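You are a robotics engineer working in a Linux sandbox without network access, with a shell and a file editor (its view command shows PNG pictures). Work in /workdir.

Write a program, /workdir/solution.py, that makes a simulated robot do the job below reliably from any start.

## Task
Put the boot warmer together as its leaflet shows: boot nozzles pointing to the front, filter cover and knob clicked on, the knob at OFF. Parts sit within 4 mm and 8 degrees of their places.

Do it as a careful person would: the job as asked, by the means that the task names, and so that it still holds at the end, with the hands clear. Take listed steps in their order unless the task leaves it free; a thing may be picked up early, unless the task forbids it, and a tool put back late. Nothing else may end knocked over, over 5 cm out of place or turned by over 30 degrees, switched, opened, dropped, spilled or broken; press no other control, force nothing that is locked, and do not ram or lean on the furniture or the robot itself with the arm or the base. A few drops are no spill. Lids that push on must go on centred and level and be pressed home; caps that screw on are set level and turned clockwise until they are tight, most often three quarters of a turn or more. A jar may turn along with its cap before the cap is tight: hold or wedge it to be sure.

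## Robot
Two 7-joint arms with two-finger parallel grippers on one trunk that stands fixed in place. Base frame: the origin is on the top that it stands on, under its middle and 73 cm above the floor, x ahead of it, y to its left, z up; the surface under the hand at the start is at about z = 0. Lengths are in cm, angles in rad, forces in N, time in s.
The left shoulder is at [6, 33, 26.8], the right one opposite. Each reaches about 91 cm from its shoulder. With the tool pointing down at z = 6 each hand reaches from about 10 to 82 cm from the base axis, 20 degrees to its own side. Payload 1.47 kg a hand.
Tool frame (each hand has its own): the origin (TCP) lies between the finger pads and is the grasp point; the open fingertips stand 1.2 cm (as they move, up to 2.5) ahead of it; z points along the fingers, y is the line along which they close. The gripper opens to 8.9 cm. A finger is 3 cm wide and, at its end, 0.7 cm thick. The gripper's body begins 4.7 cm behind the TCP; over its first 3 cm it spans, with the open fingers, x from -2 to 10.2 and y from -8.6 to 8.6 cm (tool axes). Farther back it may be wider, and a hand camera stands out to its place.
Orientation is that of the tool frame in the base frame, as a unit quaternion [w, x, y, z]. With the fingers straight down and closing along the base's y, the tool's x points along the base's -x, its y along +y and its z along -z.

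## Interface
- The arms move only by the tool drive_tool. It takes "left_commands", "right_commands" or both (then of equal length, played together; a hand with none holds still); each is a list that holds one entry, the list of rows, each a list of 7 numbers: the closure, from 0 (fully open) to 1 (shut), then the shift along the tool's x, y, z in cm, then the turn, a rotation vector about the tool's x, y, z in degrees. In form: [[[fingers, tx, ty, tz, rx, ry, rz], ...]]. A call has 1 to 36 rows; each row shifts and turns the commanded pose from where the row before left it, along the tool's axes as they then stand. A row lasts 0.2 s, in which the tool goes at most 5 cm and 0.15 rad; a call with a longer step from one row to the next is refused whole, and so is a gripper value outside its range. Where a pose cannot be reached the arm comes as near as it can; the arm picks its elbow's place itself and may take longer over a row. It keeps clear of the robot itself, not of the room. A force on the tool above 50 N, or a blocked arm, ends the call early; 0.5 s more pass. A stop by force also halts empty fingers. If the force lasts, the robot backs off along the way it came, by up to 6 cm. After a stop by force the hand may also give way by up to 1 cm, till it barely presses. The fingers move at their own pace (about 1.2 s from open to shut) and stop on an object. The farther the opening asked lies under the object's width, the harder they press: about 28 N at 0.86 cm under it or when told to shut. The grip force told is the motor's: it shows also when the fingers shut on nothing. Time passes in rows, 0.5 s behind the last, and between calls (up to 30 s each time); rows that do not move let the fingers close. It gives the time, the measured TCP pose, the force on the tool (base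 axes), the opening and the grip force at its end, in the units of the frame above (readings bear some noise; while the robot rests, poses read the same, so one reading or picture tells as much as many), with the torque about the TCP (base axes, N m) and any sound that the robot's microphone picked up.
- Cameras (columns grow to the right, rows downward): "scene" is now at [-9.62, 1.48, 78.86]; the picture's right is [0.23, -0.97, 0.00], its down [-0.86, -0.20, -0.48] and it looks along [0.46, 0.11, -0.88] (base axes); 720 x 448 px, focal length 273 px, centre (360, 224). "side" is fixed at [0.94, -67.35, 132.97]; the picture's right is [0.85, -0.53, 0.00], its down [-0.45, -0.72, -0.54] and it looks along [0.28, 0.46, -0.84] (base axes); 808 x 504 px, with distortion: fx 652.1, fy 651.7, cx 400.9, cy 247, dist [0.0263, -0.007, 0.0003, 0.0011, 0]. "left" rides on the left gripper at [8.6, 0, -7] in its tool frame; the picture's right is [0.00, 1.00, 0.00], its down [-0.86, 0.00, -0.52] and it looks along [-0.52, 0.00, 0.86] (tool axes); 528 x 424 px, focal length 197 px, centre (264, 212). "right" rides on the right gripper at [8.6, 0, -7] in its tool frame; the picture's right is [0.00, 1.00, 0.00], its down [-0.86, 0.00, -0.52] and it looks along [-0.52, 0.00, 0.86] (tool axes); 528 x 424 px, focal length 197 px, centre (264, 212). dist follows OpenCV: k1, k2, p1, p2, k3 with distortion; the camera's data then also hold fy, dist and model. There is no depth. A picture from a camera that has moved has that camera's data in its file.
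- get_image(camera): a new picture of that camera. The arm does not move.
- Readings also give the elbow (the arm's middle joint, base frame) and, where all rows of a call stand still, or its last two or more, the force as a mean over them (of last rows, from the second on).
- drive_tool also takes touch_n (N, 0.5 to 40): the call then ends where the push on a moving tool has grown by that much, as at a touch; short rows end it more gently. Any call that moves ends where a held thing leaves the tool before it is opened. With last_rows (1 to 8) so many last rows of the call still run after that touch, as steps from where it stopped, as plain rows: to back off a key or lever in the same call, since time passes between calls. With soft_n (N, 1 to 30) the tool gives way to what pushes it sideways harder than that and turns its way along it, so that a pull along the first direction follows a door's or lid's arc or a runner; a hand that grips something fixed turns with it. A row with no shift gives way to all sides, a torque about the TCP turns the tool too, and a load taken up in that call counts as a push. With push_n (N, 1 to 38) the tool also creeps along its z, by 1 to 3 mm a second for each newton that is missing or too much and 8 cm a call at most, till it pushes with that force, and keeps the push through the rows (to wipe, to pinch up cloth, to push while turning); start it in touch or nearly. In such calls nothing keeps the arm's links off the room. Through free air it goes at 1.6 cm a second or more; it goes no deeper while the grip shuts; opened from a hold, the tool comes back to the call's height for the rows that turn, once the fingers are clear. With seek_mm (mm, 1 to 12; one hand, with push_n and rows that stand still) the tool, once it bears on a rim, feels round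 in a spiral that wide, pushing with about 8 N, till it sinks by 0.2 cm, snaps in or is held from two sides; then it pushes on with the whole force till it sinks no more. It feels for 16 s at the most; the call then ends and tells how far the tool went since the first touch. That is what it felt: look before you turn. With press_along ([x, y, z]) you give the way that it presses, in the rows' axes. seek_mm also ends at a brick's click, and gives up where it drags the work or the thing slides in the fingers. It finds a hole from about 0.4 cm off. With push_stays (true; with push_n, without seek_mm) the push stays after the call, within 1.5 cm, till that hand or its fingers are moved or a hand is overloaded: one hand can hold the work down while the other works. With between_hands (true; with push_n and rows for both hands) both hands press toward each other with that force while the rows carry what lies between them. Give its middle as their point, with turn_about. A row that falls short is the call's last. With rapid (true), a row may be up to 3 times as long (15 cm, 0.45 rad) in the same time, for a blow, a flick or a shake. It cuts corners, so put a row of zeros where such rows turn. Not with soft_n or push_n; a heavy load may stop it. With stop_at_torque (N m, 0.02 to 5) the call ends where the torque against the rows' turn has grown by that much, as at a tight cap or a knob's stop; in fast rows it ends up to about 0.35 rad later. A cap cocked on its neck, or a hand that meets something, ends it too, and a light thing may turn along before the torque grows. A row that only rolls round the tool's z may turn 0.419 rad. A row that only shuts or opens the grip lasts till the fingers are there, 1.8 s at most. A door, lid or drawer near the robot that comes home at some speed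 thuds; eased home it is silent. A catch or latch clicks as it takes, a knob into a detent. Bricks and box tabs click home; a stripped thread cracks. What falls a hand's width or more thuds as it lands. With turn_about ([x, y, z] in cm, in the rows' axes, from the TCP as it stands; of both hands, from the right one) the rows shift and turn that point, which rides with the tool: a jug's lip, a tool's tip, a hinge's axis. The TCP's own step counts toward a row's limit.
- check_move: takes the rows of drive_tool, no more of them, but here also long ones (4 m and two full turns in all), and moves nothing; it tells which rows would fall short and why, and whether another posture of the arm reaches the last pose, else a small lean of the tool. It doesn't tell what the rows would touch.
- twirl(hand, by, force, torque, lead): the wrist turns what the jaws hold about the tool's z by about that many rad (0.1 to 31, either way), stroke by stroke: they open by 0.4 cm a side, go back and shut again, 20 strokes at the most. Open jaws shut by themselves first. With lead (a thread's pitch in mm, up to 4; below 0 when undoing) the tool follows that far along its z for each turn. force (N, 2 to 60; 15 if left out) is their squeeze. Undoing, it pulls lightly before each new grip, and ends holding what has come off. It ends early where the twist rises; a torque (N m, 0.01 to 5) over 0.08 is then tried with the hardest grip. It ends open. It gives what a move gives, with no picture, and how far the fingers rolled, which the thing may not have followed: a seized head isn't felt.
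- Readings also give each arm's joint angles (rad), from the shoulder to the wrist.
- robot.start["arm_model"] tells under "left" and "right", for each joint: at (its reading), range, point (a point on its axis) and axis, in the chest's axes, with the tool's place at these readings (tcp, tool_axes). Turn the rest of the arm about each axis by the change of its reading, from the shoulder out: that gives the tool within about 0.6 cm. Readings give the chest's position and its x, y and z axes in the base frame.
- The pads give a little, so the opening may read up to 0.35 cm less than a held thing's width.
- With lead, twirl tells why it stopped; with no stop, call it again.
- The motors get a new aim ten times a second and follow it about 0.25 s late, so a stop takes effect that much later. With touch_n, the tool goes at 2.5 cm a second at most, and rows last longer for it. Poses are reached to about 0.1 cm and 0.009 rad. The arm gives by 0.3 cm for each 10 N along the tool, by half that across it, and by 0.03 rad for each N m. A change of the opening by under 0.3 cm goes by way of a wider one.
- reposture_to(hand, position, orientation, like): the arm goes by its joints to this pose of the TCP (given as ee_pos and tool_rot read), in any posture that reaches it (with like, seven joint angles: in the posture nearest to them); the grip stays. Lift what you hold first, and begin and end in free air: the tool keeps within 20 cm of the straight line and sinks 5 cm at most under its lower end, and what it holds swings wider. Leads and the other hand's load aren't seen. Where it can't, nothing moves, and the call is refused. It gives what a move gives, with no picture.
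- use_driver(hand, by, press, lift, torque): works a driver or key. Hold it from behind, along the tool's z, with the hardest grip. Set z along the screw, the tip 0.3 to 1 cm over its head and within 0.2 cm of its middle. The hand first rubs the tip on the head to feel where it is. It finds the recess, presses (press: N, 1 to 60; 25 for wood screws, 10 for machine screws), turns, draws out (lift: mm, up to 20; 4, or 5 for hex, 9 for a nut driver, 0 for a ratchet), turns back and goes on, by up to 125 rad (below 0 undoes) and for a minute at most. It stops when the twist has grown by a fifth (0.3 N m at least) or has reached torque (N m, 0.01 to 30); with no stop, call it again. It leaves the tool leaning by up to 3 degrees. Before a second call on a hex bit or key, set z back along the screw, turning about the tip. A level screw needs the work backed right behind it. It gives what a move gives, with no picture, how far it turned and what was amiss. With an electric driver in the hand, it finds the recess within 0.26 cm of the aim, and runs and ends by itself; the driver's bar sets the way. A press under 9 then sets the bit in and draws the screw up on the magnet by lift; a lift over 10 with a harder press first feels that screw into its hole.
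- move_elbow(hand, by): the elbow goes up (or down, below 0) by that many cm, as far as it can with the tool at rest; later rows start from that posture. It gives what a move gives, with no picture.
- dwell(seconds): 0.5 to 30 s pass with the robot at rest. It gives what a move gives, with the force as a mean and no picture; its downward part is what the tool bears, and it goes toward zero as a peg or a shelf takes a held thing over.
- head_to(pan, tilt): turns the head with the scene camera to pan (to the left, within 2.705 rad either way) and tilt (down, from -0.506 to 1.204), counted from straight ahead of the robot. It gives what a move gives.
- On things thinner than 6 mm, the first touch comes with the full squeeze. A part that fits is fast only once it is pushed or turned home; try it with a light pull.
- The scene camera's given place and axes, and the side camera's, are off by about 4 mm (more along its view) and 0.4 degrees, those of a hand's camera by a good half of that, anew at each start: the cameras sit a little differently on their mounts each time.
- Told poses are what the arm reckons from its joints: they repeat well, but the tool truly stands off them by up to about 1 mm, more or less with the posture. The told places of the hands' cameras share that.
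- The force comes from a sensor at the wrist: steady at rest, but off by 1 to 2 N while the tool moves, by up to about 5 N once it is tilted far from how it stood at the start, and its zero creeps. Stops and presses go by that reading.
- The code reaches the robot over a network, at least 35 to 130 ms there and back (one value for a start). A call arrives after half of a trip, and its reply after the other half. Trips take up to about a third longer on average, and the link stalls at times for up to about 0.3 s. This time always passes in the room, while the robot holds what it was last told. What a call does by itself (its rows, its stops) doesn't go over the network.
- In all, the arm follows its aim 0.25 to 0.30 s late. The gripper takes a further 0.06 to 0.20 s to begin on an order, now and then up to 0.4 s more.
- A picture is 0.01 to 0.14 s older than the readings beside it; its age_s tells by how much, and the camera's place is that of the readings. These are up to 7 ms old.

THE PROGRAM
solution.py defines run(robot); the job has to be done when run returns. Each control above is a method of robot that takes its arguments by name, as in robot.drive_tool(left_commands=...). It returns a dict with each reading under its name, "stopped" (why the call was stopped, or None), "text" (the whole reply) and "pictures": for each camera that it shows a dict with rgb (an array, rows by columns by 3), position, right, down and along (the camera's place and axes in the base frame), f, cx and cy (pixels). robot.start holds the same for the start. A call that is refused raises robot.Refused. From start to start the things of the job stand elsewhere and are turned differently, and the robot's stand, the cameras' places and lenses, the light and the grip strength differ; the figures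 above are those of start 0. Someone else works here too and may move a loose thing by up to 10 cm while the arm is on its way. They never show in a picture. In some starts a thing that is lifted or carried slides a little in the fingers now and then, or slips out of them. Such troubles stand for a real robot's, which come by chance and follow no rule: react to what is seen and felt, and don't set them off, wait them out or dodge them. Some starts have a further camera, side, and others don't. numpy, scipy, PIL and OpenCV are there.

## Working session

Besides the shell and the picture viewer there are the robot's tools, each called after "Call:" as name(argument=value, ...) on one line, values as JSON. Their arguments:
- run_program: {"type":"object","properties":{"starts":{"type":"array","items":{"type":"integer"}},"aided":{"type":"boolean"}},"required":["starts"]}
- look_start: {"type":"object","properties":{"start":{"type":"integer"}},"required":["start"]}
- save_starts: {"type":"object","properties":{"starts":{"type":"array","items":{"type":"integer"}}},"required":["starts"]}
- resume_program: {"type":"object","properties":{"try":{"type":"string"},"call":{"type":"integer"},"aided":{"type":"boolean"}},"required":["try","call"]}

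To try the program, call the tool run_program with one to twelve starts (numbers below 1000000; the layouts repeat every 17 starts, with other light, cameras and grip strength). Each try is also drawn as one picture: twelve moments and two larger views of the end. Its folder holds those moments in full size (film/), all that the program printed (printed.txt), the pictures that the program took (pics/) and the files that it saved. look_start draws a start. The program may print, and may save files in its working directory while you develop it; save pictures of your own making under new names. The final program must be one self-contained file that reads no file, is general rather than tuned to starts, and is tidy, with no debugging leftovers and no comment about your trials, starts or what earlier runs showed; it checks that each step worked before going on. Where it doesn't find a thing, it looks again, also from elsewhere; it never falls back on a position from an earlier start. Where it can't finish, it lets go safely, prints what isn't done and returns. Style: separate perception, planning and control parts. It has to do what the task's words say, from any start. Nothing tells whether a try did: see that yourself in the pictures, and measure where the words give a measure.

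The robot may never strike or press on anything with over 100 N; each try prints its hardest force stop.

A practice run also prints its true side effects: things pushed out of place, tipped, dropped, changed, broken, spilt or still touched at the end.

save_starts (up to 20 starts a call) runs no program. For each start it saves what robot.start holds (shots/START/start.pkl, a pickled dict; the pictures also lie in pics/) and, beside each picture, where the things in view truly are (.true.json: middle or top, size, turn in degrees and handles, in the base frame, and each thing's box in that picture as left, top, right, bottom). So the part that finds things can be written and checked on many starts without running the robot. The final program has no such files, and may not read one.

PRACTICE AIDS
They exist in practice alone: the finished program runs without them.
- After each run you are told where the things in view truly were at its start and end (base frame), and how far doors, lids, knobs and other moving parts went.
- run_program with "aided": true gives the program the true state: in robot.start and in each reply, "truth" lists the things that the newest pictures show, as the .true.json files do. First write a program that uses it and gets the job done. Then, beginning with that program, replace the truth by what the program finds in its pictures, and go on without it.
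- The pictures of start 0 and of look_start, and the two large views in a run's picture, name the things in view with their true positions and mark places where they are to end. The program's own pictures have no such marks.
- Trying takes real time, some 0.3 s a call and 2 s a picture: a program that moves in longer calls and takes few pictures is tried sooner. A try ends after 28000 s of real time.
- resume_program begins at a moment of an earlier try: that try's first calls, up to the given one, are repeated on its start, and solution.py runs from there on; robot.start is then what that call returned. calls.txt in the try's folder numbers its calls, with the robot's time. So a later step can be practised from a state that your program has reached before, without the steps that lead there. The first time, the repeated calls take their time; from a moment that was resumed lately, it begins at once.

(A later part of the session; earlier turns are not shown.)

```bash
cd /workdir; ls; ls runs | tail -20; wc -l src/*.py dev/*.py; cat build.sh; nproc; free -g
```

```text
build.sh
data
dev
pics
runs
shots
showtruth.py
showtruth2.py
solution.py
src
start0
007_start12
007_start9
008_start1
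008_start10
008_start11
008_start13
008_start2
008_start3
008_start4
008_start5
008_start6
008_start7
008_start8
008_start9
009_start14
009_start15
009_start16
010_start13
010_start5
011_start5
   253 src/s00_geometry.py
   234 src/s10_models.py
   100 src/s15_arm.py
   703 src/s20_perception.py
   424 src/s30_planning.py
   150 src/s40_control.py
   444 src/s50_task.py
    27 dev/chk_models.py
    43 dev/colstats.py
    77 dev/debug.py
    69 dev/fitcore.py
    40 dev/kin.py
     6 dev/leaf.py
    73 dev/load.py
    32 dev/measure_base.py
    61 dev/measure_parts.py
    15 dev/measure_pin.py
    46 dev/mini.py
     9 dev/mkscenes.py
    16 dev/mont.py
    22 dev/rect.py
    38 dev/survey_main.py
    13 dev/t_base.py
    17 dev/t_held.py
    16 dev/t_parts.py
    26 dev/t_plan.py
  2954 total
#!/bin/bash
cd /workdir
if [ "$1" = final ]; then cat src/s*.py > solution.py; else cat src/s*.py dev/debug.py > solution.py; fi
python -m py_compile solution.py && rm -rf __pycache__; wc -l solution.py
2
               total        used        free      shared  buff/cache   available
Mem:               3           0           3           0           0           3
Swap:              0           0           0
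```

```bash
cd /workdir; cat src/s40_control.py src/s50_task.py
```

```text
# ======================================================================================
# Control: rows for the robot, and what it reads back
# ======================================================================================

class Setback(Exception):
    """A step that didn't go as planned, and where that was."""

    def __init__(self, text, where=None):
        super().__init__(text)
        self.where = where


class NoWay(Setback):
    """A move that wasn't begun."""


class Stuck(Exception):
    """The job can't go on."""


def rows_along(path, closure, stride):
    """Rows that follow a path of tool poses, setting off and ending gently."""
    steps = np.array([separation(A, B) for A, B in zip(path, path[1:])])
    effort = np.r_[0, np.cumsum(np.maximum(steps[:, 0] / stride, steps[:, 1] / 7.5) + 1e-9)]
    count = int(np.ceil(effort[-1]))
    shares = np.ones(count) if count < 2 else np.r_[0.5, np.ones(count - 1), 0.5]
    places = np.interp(np.cumsum(shares) / shares.sum() * effort[-1], effort, np.arange(len(path)))
    rows, here = [], path[0]
    for place in places:
        k = min(int(place), len(path) - 2)
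        there = between(path[k], path[k + 1], place - k)
        step = inverse(here) @ there
        rows.append([closure, *step[:3, 3].tolist(), *np.degrees(rotation_vector(step[:3, :3])).tolist()])
        here = there
    return rows


class Hand:
    """One arm of the robot, with its gripper and its camera."""

    def __init__(self, robot, name):
        self.robot, self.name = robot, name
        start = robot.start
        self.arm = Arm(start["arm_model"][name], pose(np.array(start["chest axes"]).T, start["chest position"]))
        self.catches = 0  # snaps heard less pops heard
        self._read(start)
        self.closure = float(np.clip(1 - self.gap / OPEN_GAP, 0, 1))

    def _read(self, reply):
        w, x, y, z = reply[f"{self.name}_tool_rot"]
        self.pose = pose(Rotation.from_quat([x, y, z, w]).as_matrix(), reply[f"{self.name}_ee_pos"])
        self.joints = np.array(reply[f"{self.name}_joint angles"], float)
        self.gap = reply[f"{self.name}_finger_gap"]
        self.force = np.array(reply[f"{self.name}_wrist_force"], float)
        heard = str(reply.get("heard", ""))
        self.catches += heard.count("snap") - heard.count("pop")
        return reply["stopped"]

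    def _drive(self, rows, **options):
        """Plays the rows. Gives the reason why they were stopped, or None."""
        for first in range(0, len(rows), 36):
            commands = {f"{self.name}_commands": [rows[first:first + 36]]}
            stopped = self._read(self.robot.drive_tool(**commands, **options))
            if stopped:
                return stopped
        return None

    def _still(self, count=1):
        return [[self.closure, 0, 0, 0, 0, 0, 0]] * count

    def slide(self, *targets, stride=3.0, **options):
        """Goes in straight lines through the targets."""
        corners = [self.pose, *targets]
        rows = [row for A, B in zip(corners, corners[1:]) for row in rows_along([A, B], self.closure, stride)]
        return self._drive(rows, **options)

    def travel(self, stretches, target):
        """Follows a route and ends at the target, in the route's last posture."""
        rows, here = [], self.pose
        for k, postures in enumerate(stretches):
            path = [here, *self.arm.tools(postures[1:])]
            path[-1] = here = target if k == len(stretches) - 1 else path[-1]
            rows += rows_along(path, self.closure, 4.0)
        stopped = self._drive(rows)
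        if not stopped and stretches and self._posture_error(stretches[-1][-1]) > 6:
            stopped = self._reposture(target, stretches[-1][-1])
        if not stopped and self._is_off(target, 0.3):
            stopped = self.slide(target)
        if stopped or self._is_off(target, 0.6):
            raise Setback(f"the {self.name} hand didn't get through: {stopped or 'out of reach'}")

    def _is_off(self, target, tolerance):
        distance, angle = separation(self.pose, target)
        return distance > tolerance or angle > 3 * tolerance

    def _posture_error(self, q):
        actual, planned = self.arm.balls([self.joints, q])
        return np.linalg.norm(actual - planned, axis=1).max()

    def _reposture(self, target, q):
        x, y, z, w = Rotation.from_matrix(target[:3, :3]).as_quat().tolist()
        try:
            return self._read(self.robot.reposture_to(hand=self.name, position=target[:3, 3].tolist(),
                                                      orientation=[w, x, y, z], like=q.tolist()))
        except self.robot.Refused:
            return None

    def open_to(self, gap):
        self.closure = float(np.clip(1 - gap / OPEN_GAP, 0, 1))
        self._drive(self._still())

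    def grip(self):
        self.closure = 1.0
        self._drive(self._still())
        self._drive(self._still())

    def holds(self, width):
        return self.closure == 1.0 and -0.5 < self.gap - width < 0.4

    def lower(self, target, force):
        """Goes slowly toward a target till it meets that force. The stop leaves the hand all but unloaded."""
        return self.slide(target, stride=0.25, touch_n=force)

    def seek(self):
        """Feels around on a rim for the way in."""
        self._drive(self._still(6), push_n=10, press_along=self._downward(), seek_mm=4)

    def drag(self, target):
        return self.slide(target, stride=0.6, push_n=5, press_along=self._downward())

    def _downward(self):
        return (-self.pose[2, :3]).tolist()

    def _weigh(self):
        self._drive(self._still(3))
        return self.force[2]

    def resists_pull(self):
        """Whether what the hand holds stays put under a light pull."""
        at_rest = self._weigh()
        for _ in range(5):
            self.slide(shift(z=0.07) @ self.pose)
            if at_rest - self._weigh() > 3:
                return True
        return False

    def picture(self):
        return self.robot.get_image(camera=self.name)["pictures"][self.name]


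# ======================================================================================
# The job
# ======================================================================================

# Until the room has been seen, the hands keep above this.
UNSEEN = COLUMNS + MAST + Boxes.spanning((5, 100, -120, 120, -5, 13), (58, 100, -120, 120, 0, 28))
TRIES = 12  # looks, transfers and setbacks allowed for one place


class Job:
    """Looks, plans and acts, one part after the other. One hand is busy at a time while the other is parked."""

    def __init__(self, robot):
        self.hands = {side: Hand(robot, side) for side in HANDS}
        self.cameras = {side: Camera() for side in HANDS}
        self.planner = Planner({side: hand.arm for side, hand in self.hands.items()})
        self.busy, self.scene = "right", None
        self.held = None  # the transfer whose part is in the hand
        self.way_back = None  # where the hand came from, while its fingers are at a part

    @property
    def hand(self):
        return self.hands[self.busy]

    @property
    def idle(self):
        return HANDS[self.busy == "left"]

    @property
    def open_places(self):
        return [place for place in PLACES if not self.scene or place not in self.scene.fitted]

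    # ---- Moving ----

    def _idle_boxes(self):
        hand = self.hands[self.idle]
        return hand.arm.boxes(hand.joints) + hand_boxes(hand.gap).at(hand.pose)

    def go(self, target, near=None):
        """Takes the busy hand to a pose, in a posture near the given one or else in the easiest."""
        arm, scene = self.hand.arm, self.scene
        q, reached = arm.solve(target[None]) if near is None else arm.follow(target[None], near)
        room = scene.ground + scene.wall + scene.solids() if scene else UNSEEN
        mover = Mover(arm, room + self._idle_boxes(), self.hand.gap, self.held and self.held.load)
        usable = np.isfinite(reached[0]) if near is None else reached[0]
        stretches = mover.route_by_way_of(self.hand.joints, self.planner.parked[self.busy], q[0]) if usable else None
        if stretches is None:
            raise NoWay(f"the {self.busy} hand finds no way")
        self.hand.travel(stretches, target)

    def park(self):
        if separation(self.hand.pose, PARKING[self.busy])[0] > 2:
            self.go(PARKING[self.busy])

    def switch_to(self, side):
        if side != self.busy:
            self.park()
            self.busy = side

    # ---- Looking ----

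    def view(self):
        hand = self.hand
        own = hand.arm.boxes(hand.joints)[5:] + hand_boxes(hand.gap)[:12].grown(0.1).at(hand.pose)
        return View(hand.picture(), self.cameras[self.busy], hand.pose, own + self._idle_boxes())

    def views_from(self, side, poses):
        """Pictures from those of the poses that the hand gets to."""
        self.switch_to(side)
        views = []
        for T in poses:
            with contextlib.suppress(NoWay):
                self.go(T)
                views.append(self.view())
        return views

    def views_around(self, point, count=3):
        sides = [self.busy] if self.held else [self.busy, self.idle]
        tour = self.planner.viewpoints(self.scene, point, sides, self.held and self.held.load, count)
        return self.views_from(*tour) or [self.view()]

    def near_views(self, side, offset=0.0):
        sign = 1 if side == "left" else -1
        targets = [np.array([25, sign * (y + offset), 0]) for y in (54, 32, 10)]
        return self.views_from(side, [viewpoint(target, 44, 0, 76, 18) for target in targets])

    def far_views(self, side, base, offset=0.0):
        sign = 1 if side == "left" else -1
        targets = [np.array([52, base[1, 3] + sign * (y + offset), 0]) for y in (10, 30, 50)]
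        return self.views_from(side, [viewpoint(target, 43, 0, 77, 19) for target in targets])

    def base_views(self, side, base):
        sign = 1 if side == "left" else -1
        top = apply(base, BASE_TOP * Z)
        return self.views_from(side, [viewpoint(top, 27, sign * azimuth, 70) for azimuth in (-130, -50, 20, 90)])

    def survey(self):
        """Finds the base, sets the cameras by it, and maps the table."""
        for offset in (0, 8, -8):
            views = []
            for side in HANDS:
                views += self.near_views(side, offset)
                learn_table_colour(self.cameras[side], views)
            base = find_base(views)
            if base.quality > SURE:
                break
        else:
            raise Stuck("the base isn't found")
        close, far = [], []
        for side in HANDS[::-1]:
            close += self.base_views(side, base.pose)
            far += self.far_views(side, base.pose)
        views += close + far
        base = calibrate(close, base.pose).pose
        board = find_board(views, base).pose
        self.scene = Scene(base, board, find_leaflet(far, board)[0], find_table(views, board))
        self.scene.clutter = find_clutter(views, self.scene)
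        self.search(views, *self.whole_table())
        self.scene.clutter = Boxes()
        self.scene.clutter = find_clutter(views, self.scene)

    def whole_table(self):
        x, y, _ = self.scene.base[:3, 3]
        return (x - 32, y - 70, 0.3), (x + 40, y + 66, 13)

    def search(self, views, low, high):
        for thorough in (False, False, True):
            wanted = self.scene.unaccounted()
            if wanted and views:
                find_parts(views, self.scene, wanted, low, (*high[:2], high[2] + 7 * thorough), thorough)

    def search_table(self, offset):
        views = [view for side in (self.busy, self.idle)
                 for view in self.near_views(side, offset) + self.far_views(side, self.scene.base, offset)]
        self.recheck(views, missing_from(views, self.scene, self.scene.loose))
        self.search(views, *self.whole_table())

    def recheck(self, views, things):
        """Measures loose things anew, and forgets those that are gone."""
        for thing in things:
            found = polish(thing.kind, thing.pose, views, self.scene, thing)
            thing.pose, thing.inspected = found.pose, True
            if found.quality < SURE:
                self.scene.loose.remove(thing)

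    def inspect(self, point):
        """Looks at a spot from several sides and brings the scene up to date there."""
        views = self.views_around(point)
        self.track_base(views)
        near = [thing for thing in self.scene.loose if np.linalg.norm((thing.middle - point)[:2]) < 16]
        self.recheck(views, [thing for thing in near if in_sight(thing, views, self.scene.solids(thing))])
        self.search(views, (*point[:2] - 22, 0.3), (*point[:2] + 22, 13))

    def track_base(self, views, load=Boxes()):
        """Follows the base if the views show enough of it. Tells whether it is where it was."""
        found = follow_base(views, self.scene, load)
        if found.points > 150 and found.quality > SURE:
            self.scene.base = found.pose
        return found.points <= 150 or found.quality > SURE

    def refind_base(self):
        views = self.views_around(apply(self.scene.base, (BASE_TOP + 4) * Z))
        found = find_base(views)
        if found.quality < SURE:
            raise Setback("the base isn't where it was")
        self.scene.base = found.pose
        self.track_base(views)

    def confirm(self, thing, views):
        """Brings a thing's pose up to date, unless it has been moved."""
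        found = polish(thing.kind, thing.pose, views, self.scene, thing)
        distance, angle = separation(found.pose, thing.pose, thing.kind.shape.middle)
        if found.quality < SURE or distance > 0.8 or angle > (25 if thing.kind is KNOB else 10):
            raise Setback(f"the {thing.kind.name} isn't as it was", thing.middle)
        thing.pose = found.pose

    def misfit(self, place, views):
        """How far a fitted part is from its place, as a share of what is allowed, or None if it is hidden."""
        scene = self.scene
        found = fit_standing(place.kind, scene.base @ scene.fitted[place], views, scene.assembly(place).grown(-0.05))
        if found.points < 25:
            return None
        if found.quality < 0.8 * SURE:
            return np.inf
        seen = inverse(scene.base) @ found.pose
        errors = [separation(place.pose @ S, seen, place.kind.shape.middle) for S in place.turns]
        return min(max(distance / 0.4, angle / 8) for distance, angle in errors)

    def verify(self, place, misfit):
        """Takes a closer look at a part that may not be in its place."""
        if misfit is None or misfit > 0.55:
            middle = apply(self.scene.base @ place.pose, place.kind.shape.middle)
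            views = self.views_around(middle)
            self.track_base(views)
            if (self.misfit(place, views) or 0) > (0.65 if place.kind is KNOB else 0.9):
                self.scene.unfit(place)
                raise Setback(f"the {place.name} isn't in its place", middle)

    def look_over(self):
        """Checks all parts that show on the finished warmer."""
        views = self.views_around(apply(self.scene.base, 14 * Z), 4)
        self.track_base(views)
        for place in PLACES:
            self.verify(place, self.misfit(place, views) or 0)

    # ---- Handling ----

    def reach_for(self, transfer):
        """Brings the fingertips just short of a part, checking on the way that things lie as they did."""
        self.switch_to(transfer.side)
        hand, thing, scene = self.hand, transfer.thing, self.scene
        hand.open_to(0 if transfer.drags else opening_for(transfer.width))
        self.go(transfer.pick @ shift(z=-STAND_OFF), transfer.at_pick)
        first = self.view()
        self.confirm(thing, [first])
        neighbours = [t for t in scene.loose if t is not thing and np.linalg.norm(t.middle - thing.middle) < 20]
        moved = missing_from([first], scene, neighbours)
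        if moved:
            raise Setback(f"the {moved[0].kind.name} isn't as it was", moved[0].middle)
        self.way_back = hand.pose
        if hand.slide(transfer.pick @ shift(z=-transfer.clear_of_part)):
            raise Setback(f"something is in the way of the {thing.kind.name}", thing.middle)
        last = self.view()
        if fit_loose(thing.kind, thing.pose, [last], scene, thing).quality < 0.8 * SURE:
            raise Setback(f"the {thing.kind.name} isn't as it was", thing.middle)
        self.confirm(thing, [first, last])

    def pick(self, transfer):
        self.reach_for(transfer)
        hand, thing = self.hand, transfer.thing
        hand.slide(transfer.pick @ shift(z=-transfer.clear_of_part), transfer.pick, stride=0.4, touch_n=6)
        if separation(hand.pose, transfer.pick)[0] > 0.4:
            raise Setback(f"the fingers met something by the {thing.kind.name}", thing.middle)
        hand.grip()
        if not hand.holds(transfer.width):
            raise Setback(f"the grip on the {thing.kind.name} failed", thing.middle)
        self.scene.loose.remove(thing)
        self.held, self.way_back = transfer, None
        if hand.slide(shift(z=LIFT) @ transfer.pick, stride=1.5) or transfer.backs_out and hand.slide(transfer.lifted):
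            raise Setback(f"the {thing.kind.name} didn't come up", thing.middle)

    def drag(self, transfer):
        self.reach_for(transfer)
        hand, thing = self.hand, transfer.thing
        offset = transfer.goal[:3, 3] - thing.pose[:3, 3]
        hand.slide(shift(z=1.0) @ transfer.pick, stride=1.0)
        if not hand.lower(shift(z=-1.2) @ transfer.pick, 2):
            raise Setback(f"the fingers missed the {thing.kind.name}", thing.middle)
        hand.drag(shift(*offset[:2]) @ hand.pose)
        hand.slide(hand.pose @ shift(z=-STAND_OFF), stride=2.0)
        thing.pose, self.way_back = transfer.goal, None
        self.inspect(thing.middle)

    def goal_seen(self, transfer, view, load):
        """Where the part has to go, by what the view shows of the base or the tube that takes it."""
        scene, place = self.scene, transfer.place
        if not self.track_base([view], load):
            self.refind_base()
        goal = scene.base @ place.pose
        if place.below:
            tube = place.below.kind
            found = fit_standing(tube, scene.base @ scene.fitted[place.below], [view], scene.assembly(place.below) + load)
            if found.quality > 0.8 * SURE:
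                mouth = apply(found.pose, tube.shape.vertices[:, 2].max() * Z)
                goal = shift(*mouth[:2], goal[2, 3]) @ turn(Z, heading(tube.nearest_twin(found.pose, goal)[:3, 0]))
        return max((goal @ S for S in place.turns), key=lambda T: np.sum(T[:3, :3] * transfer.goal[:3, :3]))

    def aim(self, transfer):
        """Brings the part over its goal, and corrects for how it really lies in the fingers."""
        kind = transfer.thing.kind
        for _ in range(4):
            self.go(transfer.hover, transfer.at_goal)
            view = self.view()
            if not self.hand.holds(transfer.width):
                raise Setback(f"the {kind.name} slipped out")
            found = fit_held(kind, view.tool @ inverse(transfer.grasp), view)
            if found.quality > 0.8 * SURE:
                transfer.grasp = inverse(found.pose) @ view.tool
            if transfer.place:
                transfer.goal = self.goal_seen(transfer, view, transfer.load.at(view.tool))
            distance, angle = separation(view.tool, transfer.hover)
            if distance < 0.4 and angle < 3:
                return

    def insert(self, transfer):
        """Lowers the part into its place and pushes it home. Tells whether it got there; if not, it is lifted again."""
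        hand, place, home = self.hand, transfer.place, transfer.goal @ transfer.grasp
        catches = hand.catches

        def height():
            if not hand.holds(transfer.width):
                raise Setback(f"the {place.name} slipped out")
            return hand.pose[2, 3] - home[2, 3]

        hand.slide(shift(z=place.slide + 0.7) @ home, stride=0.5, touch_n=5)
        hand.lower(shift(z=-0.6) @ home, 5)
        if height() < place.slide - 0.5:
            hand.lower(shift(z=-0.9) @ home, 10)
        if height() > 0.4:
            hand.seek()
            if height() < place.slide - 0.5:
                hand.lower(shift(z=-0.9) @ home, 10)
        if place.clicks and hand.catches == catches and height() < 0.6:
            hand.lower(shift(z=-1.2) @ home, 18)
            if hand.catches == catches and hand.resists_pull():
                hand.catches += 1
                hand.lower(shift(z=-0.9) @ home, 10)
        if hand.catches > catches if place.clicks else height() < 0.4:
            return True
        hand.slide(shift(z=HOVER + place.slide - height()) @ hand.pose, stride=1.5)
        return False

    def release(self):
        """Opens the fingers and draws them back."""
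        hand = self.hand
        hand.open_to(opening_for(self.held.width))
        self.held = None
        hand.slide(hand.pose @ shift(z=-STAND_OFF), stride=2.0)

    def set_down(self, transfer):
        self.aim(transfer)
        rest = transfer.goal @ transfer.grasp
        self.hand.slide(shift(z=0.8) @ rest, stride=0.5, touch_n=4)
        self.hand.lower(shift(z=-0.8) @ rest, 3)
        self.release()
        thing = Thing(transfer.thing.kind, transfer.goal)
        self.scene.loose.append(thing)
        self.confirm(thing, [self.view()])

    def fit(self, transfer):
        place, scene = transfer.place, self.scene
        for _ in range(2):
            self.aim(transfer)
            if self.insert(transfer):
                break
        else:
            raise Setback(f"the {place.name} doesn't go in", transfer.goal[:3, 3])
        self.release()
        scene.fitted[place] = inverse(scene.base) @ transfer.goal
        views = [self.view()]
        self.track_base(views)
        self.verify(place, self.misfit(place, views))

    def check_catches(self):
        """A catch that has been heard to pop has to be clicked in again."""
        clicked = [place for place in self.scene.fitted if place.clicks]
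        if sum(hand.catches for hand in self.hands.values()) < len(clicked):
            for place in clicked:
                self.scene.unfit(place)
            raise Setback("a catch has come undone", apply(self.scene.base, BASE_TOP * Z))

    def empty_hand(self):
        """Sets down what the hand holds, and gets the fingers clear."""
        hand, held = self.hand, self.held
        if held and hand.holds(held.width):
            self.held = self.planner.put_aside(self.scene, held, hand.joints) or held
            if self.held is held:
                raise Stuck(f"there is no room to set the {held.thing.kind.name} down")
            self.set_down(self.held)
        elif held or self.way_back is not None:
            if held or hand.closure == 1.0 and hand.gap > 0.3:
                hand.open_to(opening_for(hand.gap))
            clear = shift(z=LIFT) @ hand.pose if held else self.way_back
            self.held = self.way_back = None
            hand.slide(clear, stride=2.0)

    # ---- The steps ----

    def recover(self, setback):
        """Empties the hand and looks at where the trouble was."""
        where = self.hand.pose[:3, 3] * [1, 1, 0] if setback.where is None else setback.where
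        self.empty_hand()
        if self.scene:
            self.inspect(where)
            if self.scene.unaccounted():
                self.search_table(0)

    def advance(self, place, attempt):
        """Does the next thing toward filling a place."""
        things = [thing for thing in self.scene.loose if thing.kind is place.kind]
        if not things:
            self.search_table(6 * (attempt % 3 - 1))
            return
        transfer = self.planner.next_transfer(self.scene, place, self.busy)
        if transfer:
            things = [transfer.thing] if transfer.thing.pose[2, 2] < 0.998 else []
        doubtful = next((thing for thing in things if not thing.inspected), None)
        if doubtful:
            doubtful.inspected = True
            self.inspect(doubtful.middle)
        elif not transfer:
            raise Stuck(f"there is no way to take the {place.kind.name}")
        elif transfer.drags:
            self.drag(transfer)
        else:
            self.pick(transfer)
            if transfer.place:
                self.fit(transfer)
            else:
                self.set_down(transfer)
        self.check_catches()

    def assemble(self):
        tries, setback = Counter(), None
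        while True:
            due = self.open_places[0].name if self.open_places else "last look"
            tries[due] += 1
            if tries[due] > TRIES:
                raise Stuck(f"the {due} fails again and again")
            try:
                if setback:
                    self.recover(setback)
                    setback = None
                if not self.scene:
                    self.survey()
                if not self.open_places:
                    return self.look_over()
                self.advance(self.open_places[0], tries[due])
            except Setback as trouble:
                print(f"Setback: {trouble}.")
                setback = trouble

    def withdraw(self):
        """Lets go of anything that is still held, on whatever lies under it at worst, and parks the hand."""
        with contextlib.suppress(Setback, Stuck):
            self.empty_hand()
        if self.held:
            self.hand.slide(shift(z=-self.hand.pose[2, 3]) @ self.hand.pose, stride=0.5, touch_n=4)
            self.release()
        with contextlib.suppress(Setback):
            self.park()


def run(robot):
    job = Job(robot)
    try:
        job.assemble()
        print("The boot warmer is put together.")
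    except Stuck as trouble:
        undone = ", ".join(place.name for place in job.open_places) or "the last look"
        print(f"Stopped because {trouble}. Not done: {undone}.")
    job.withdraw()
```

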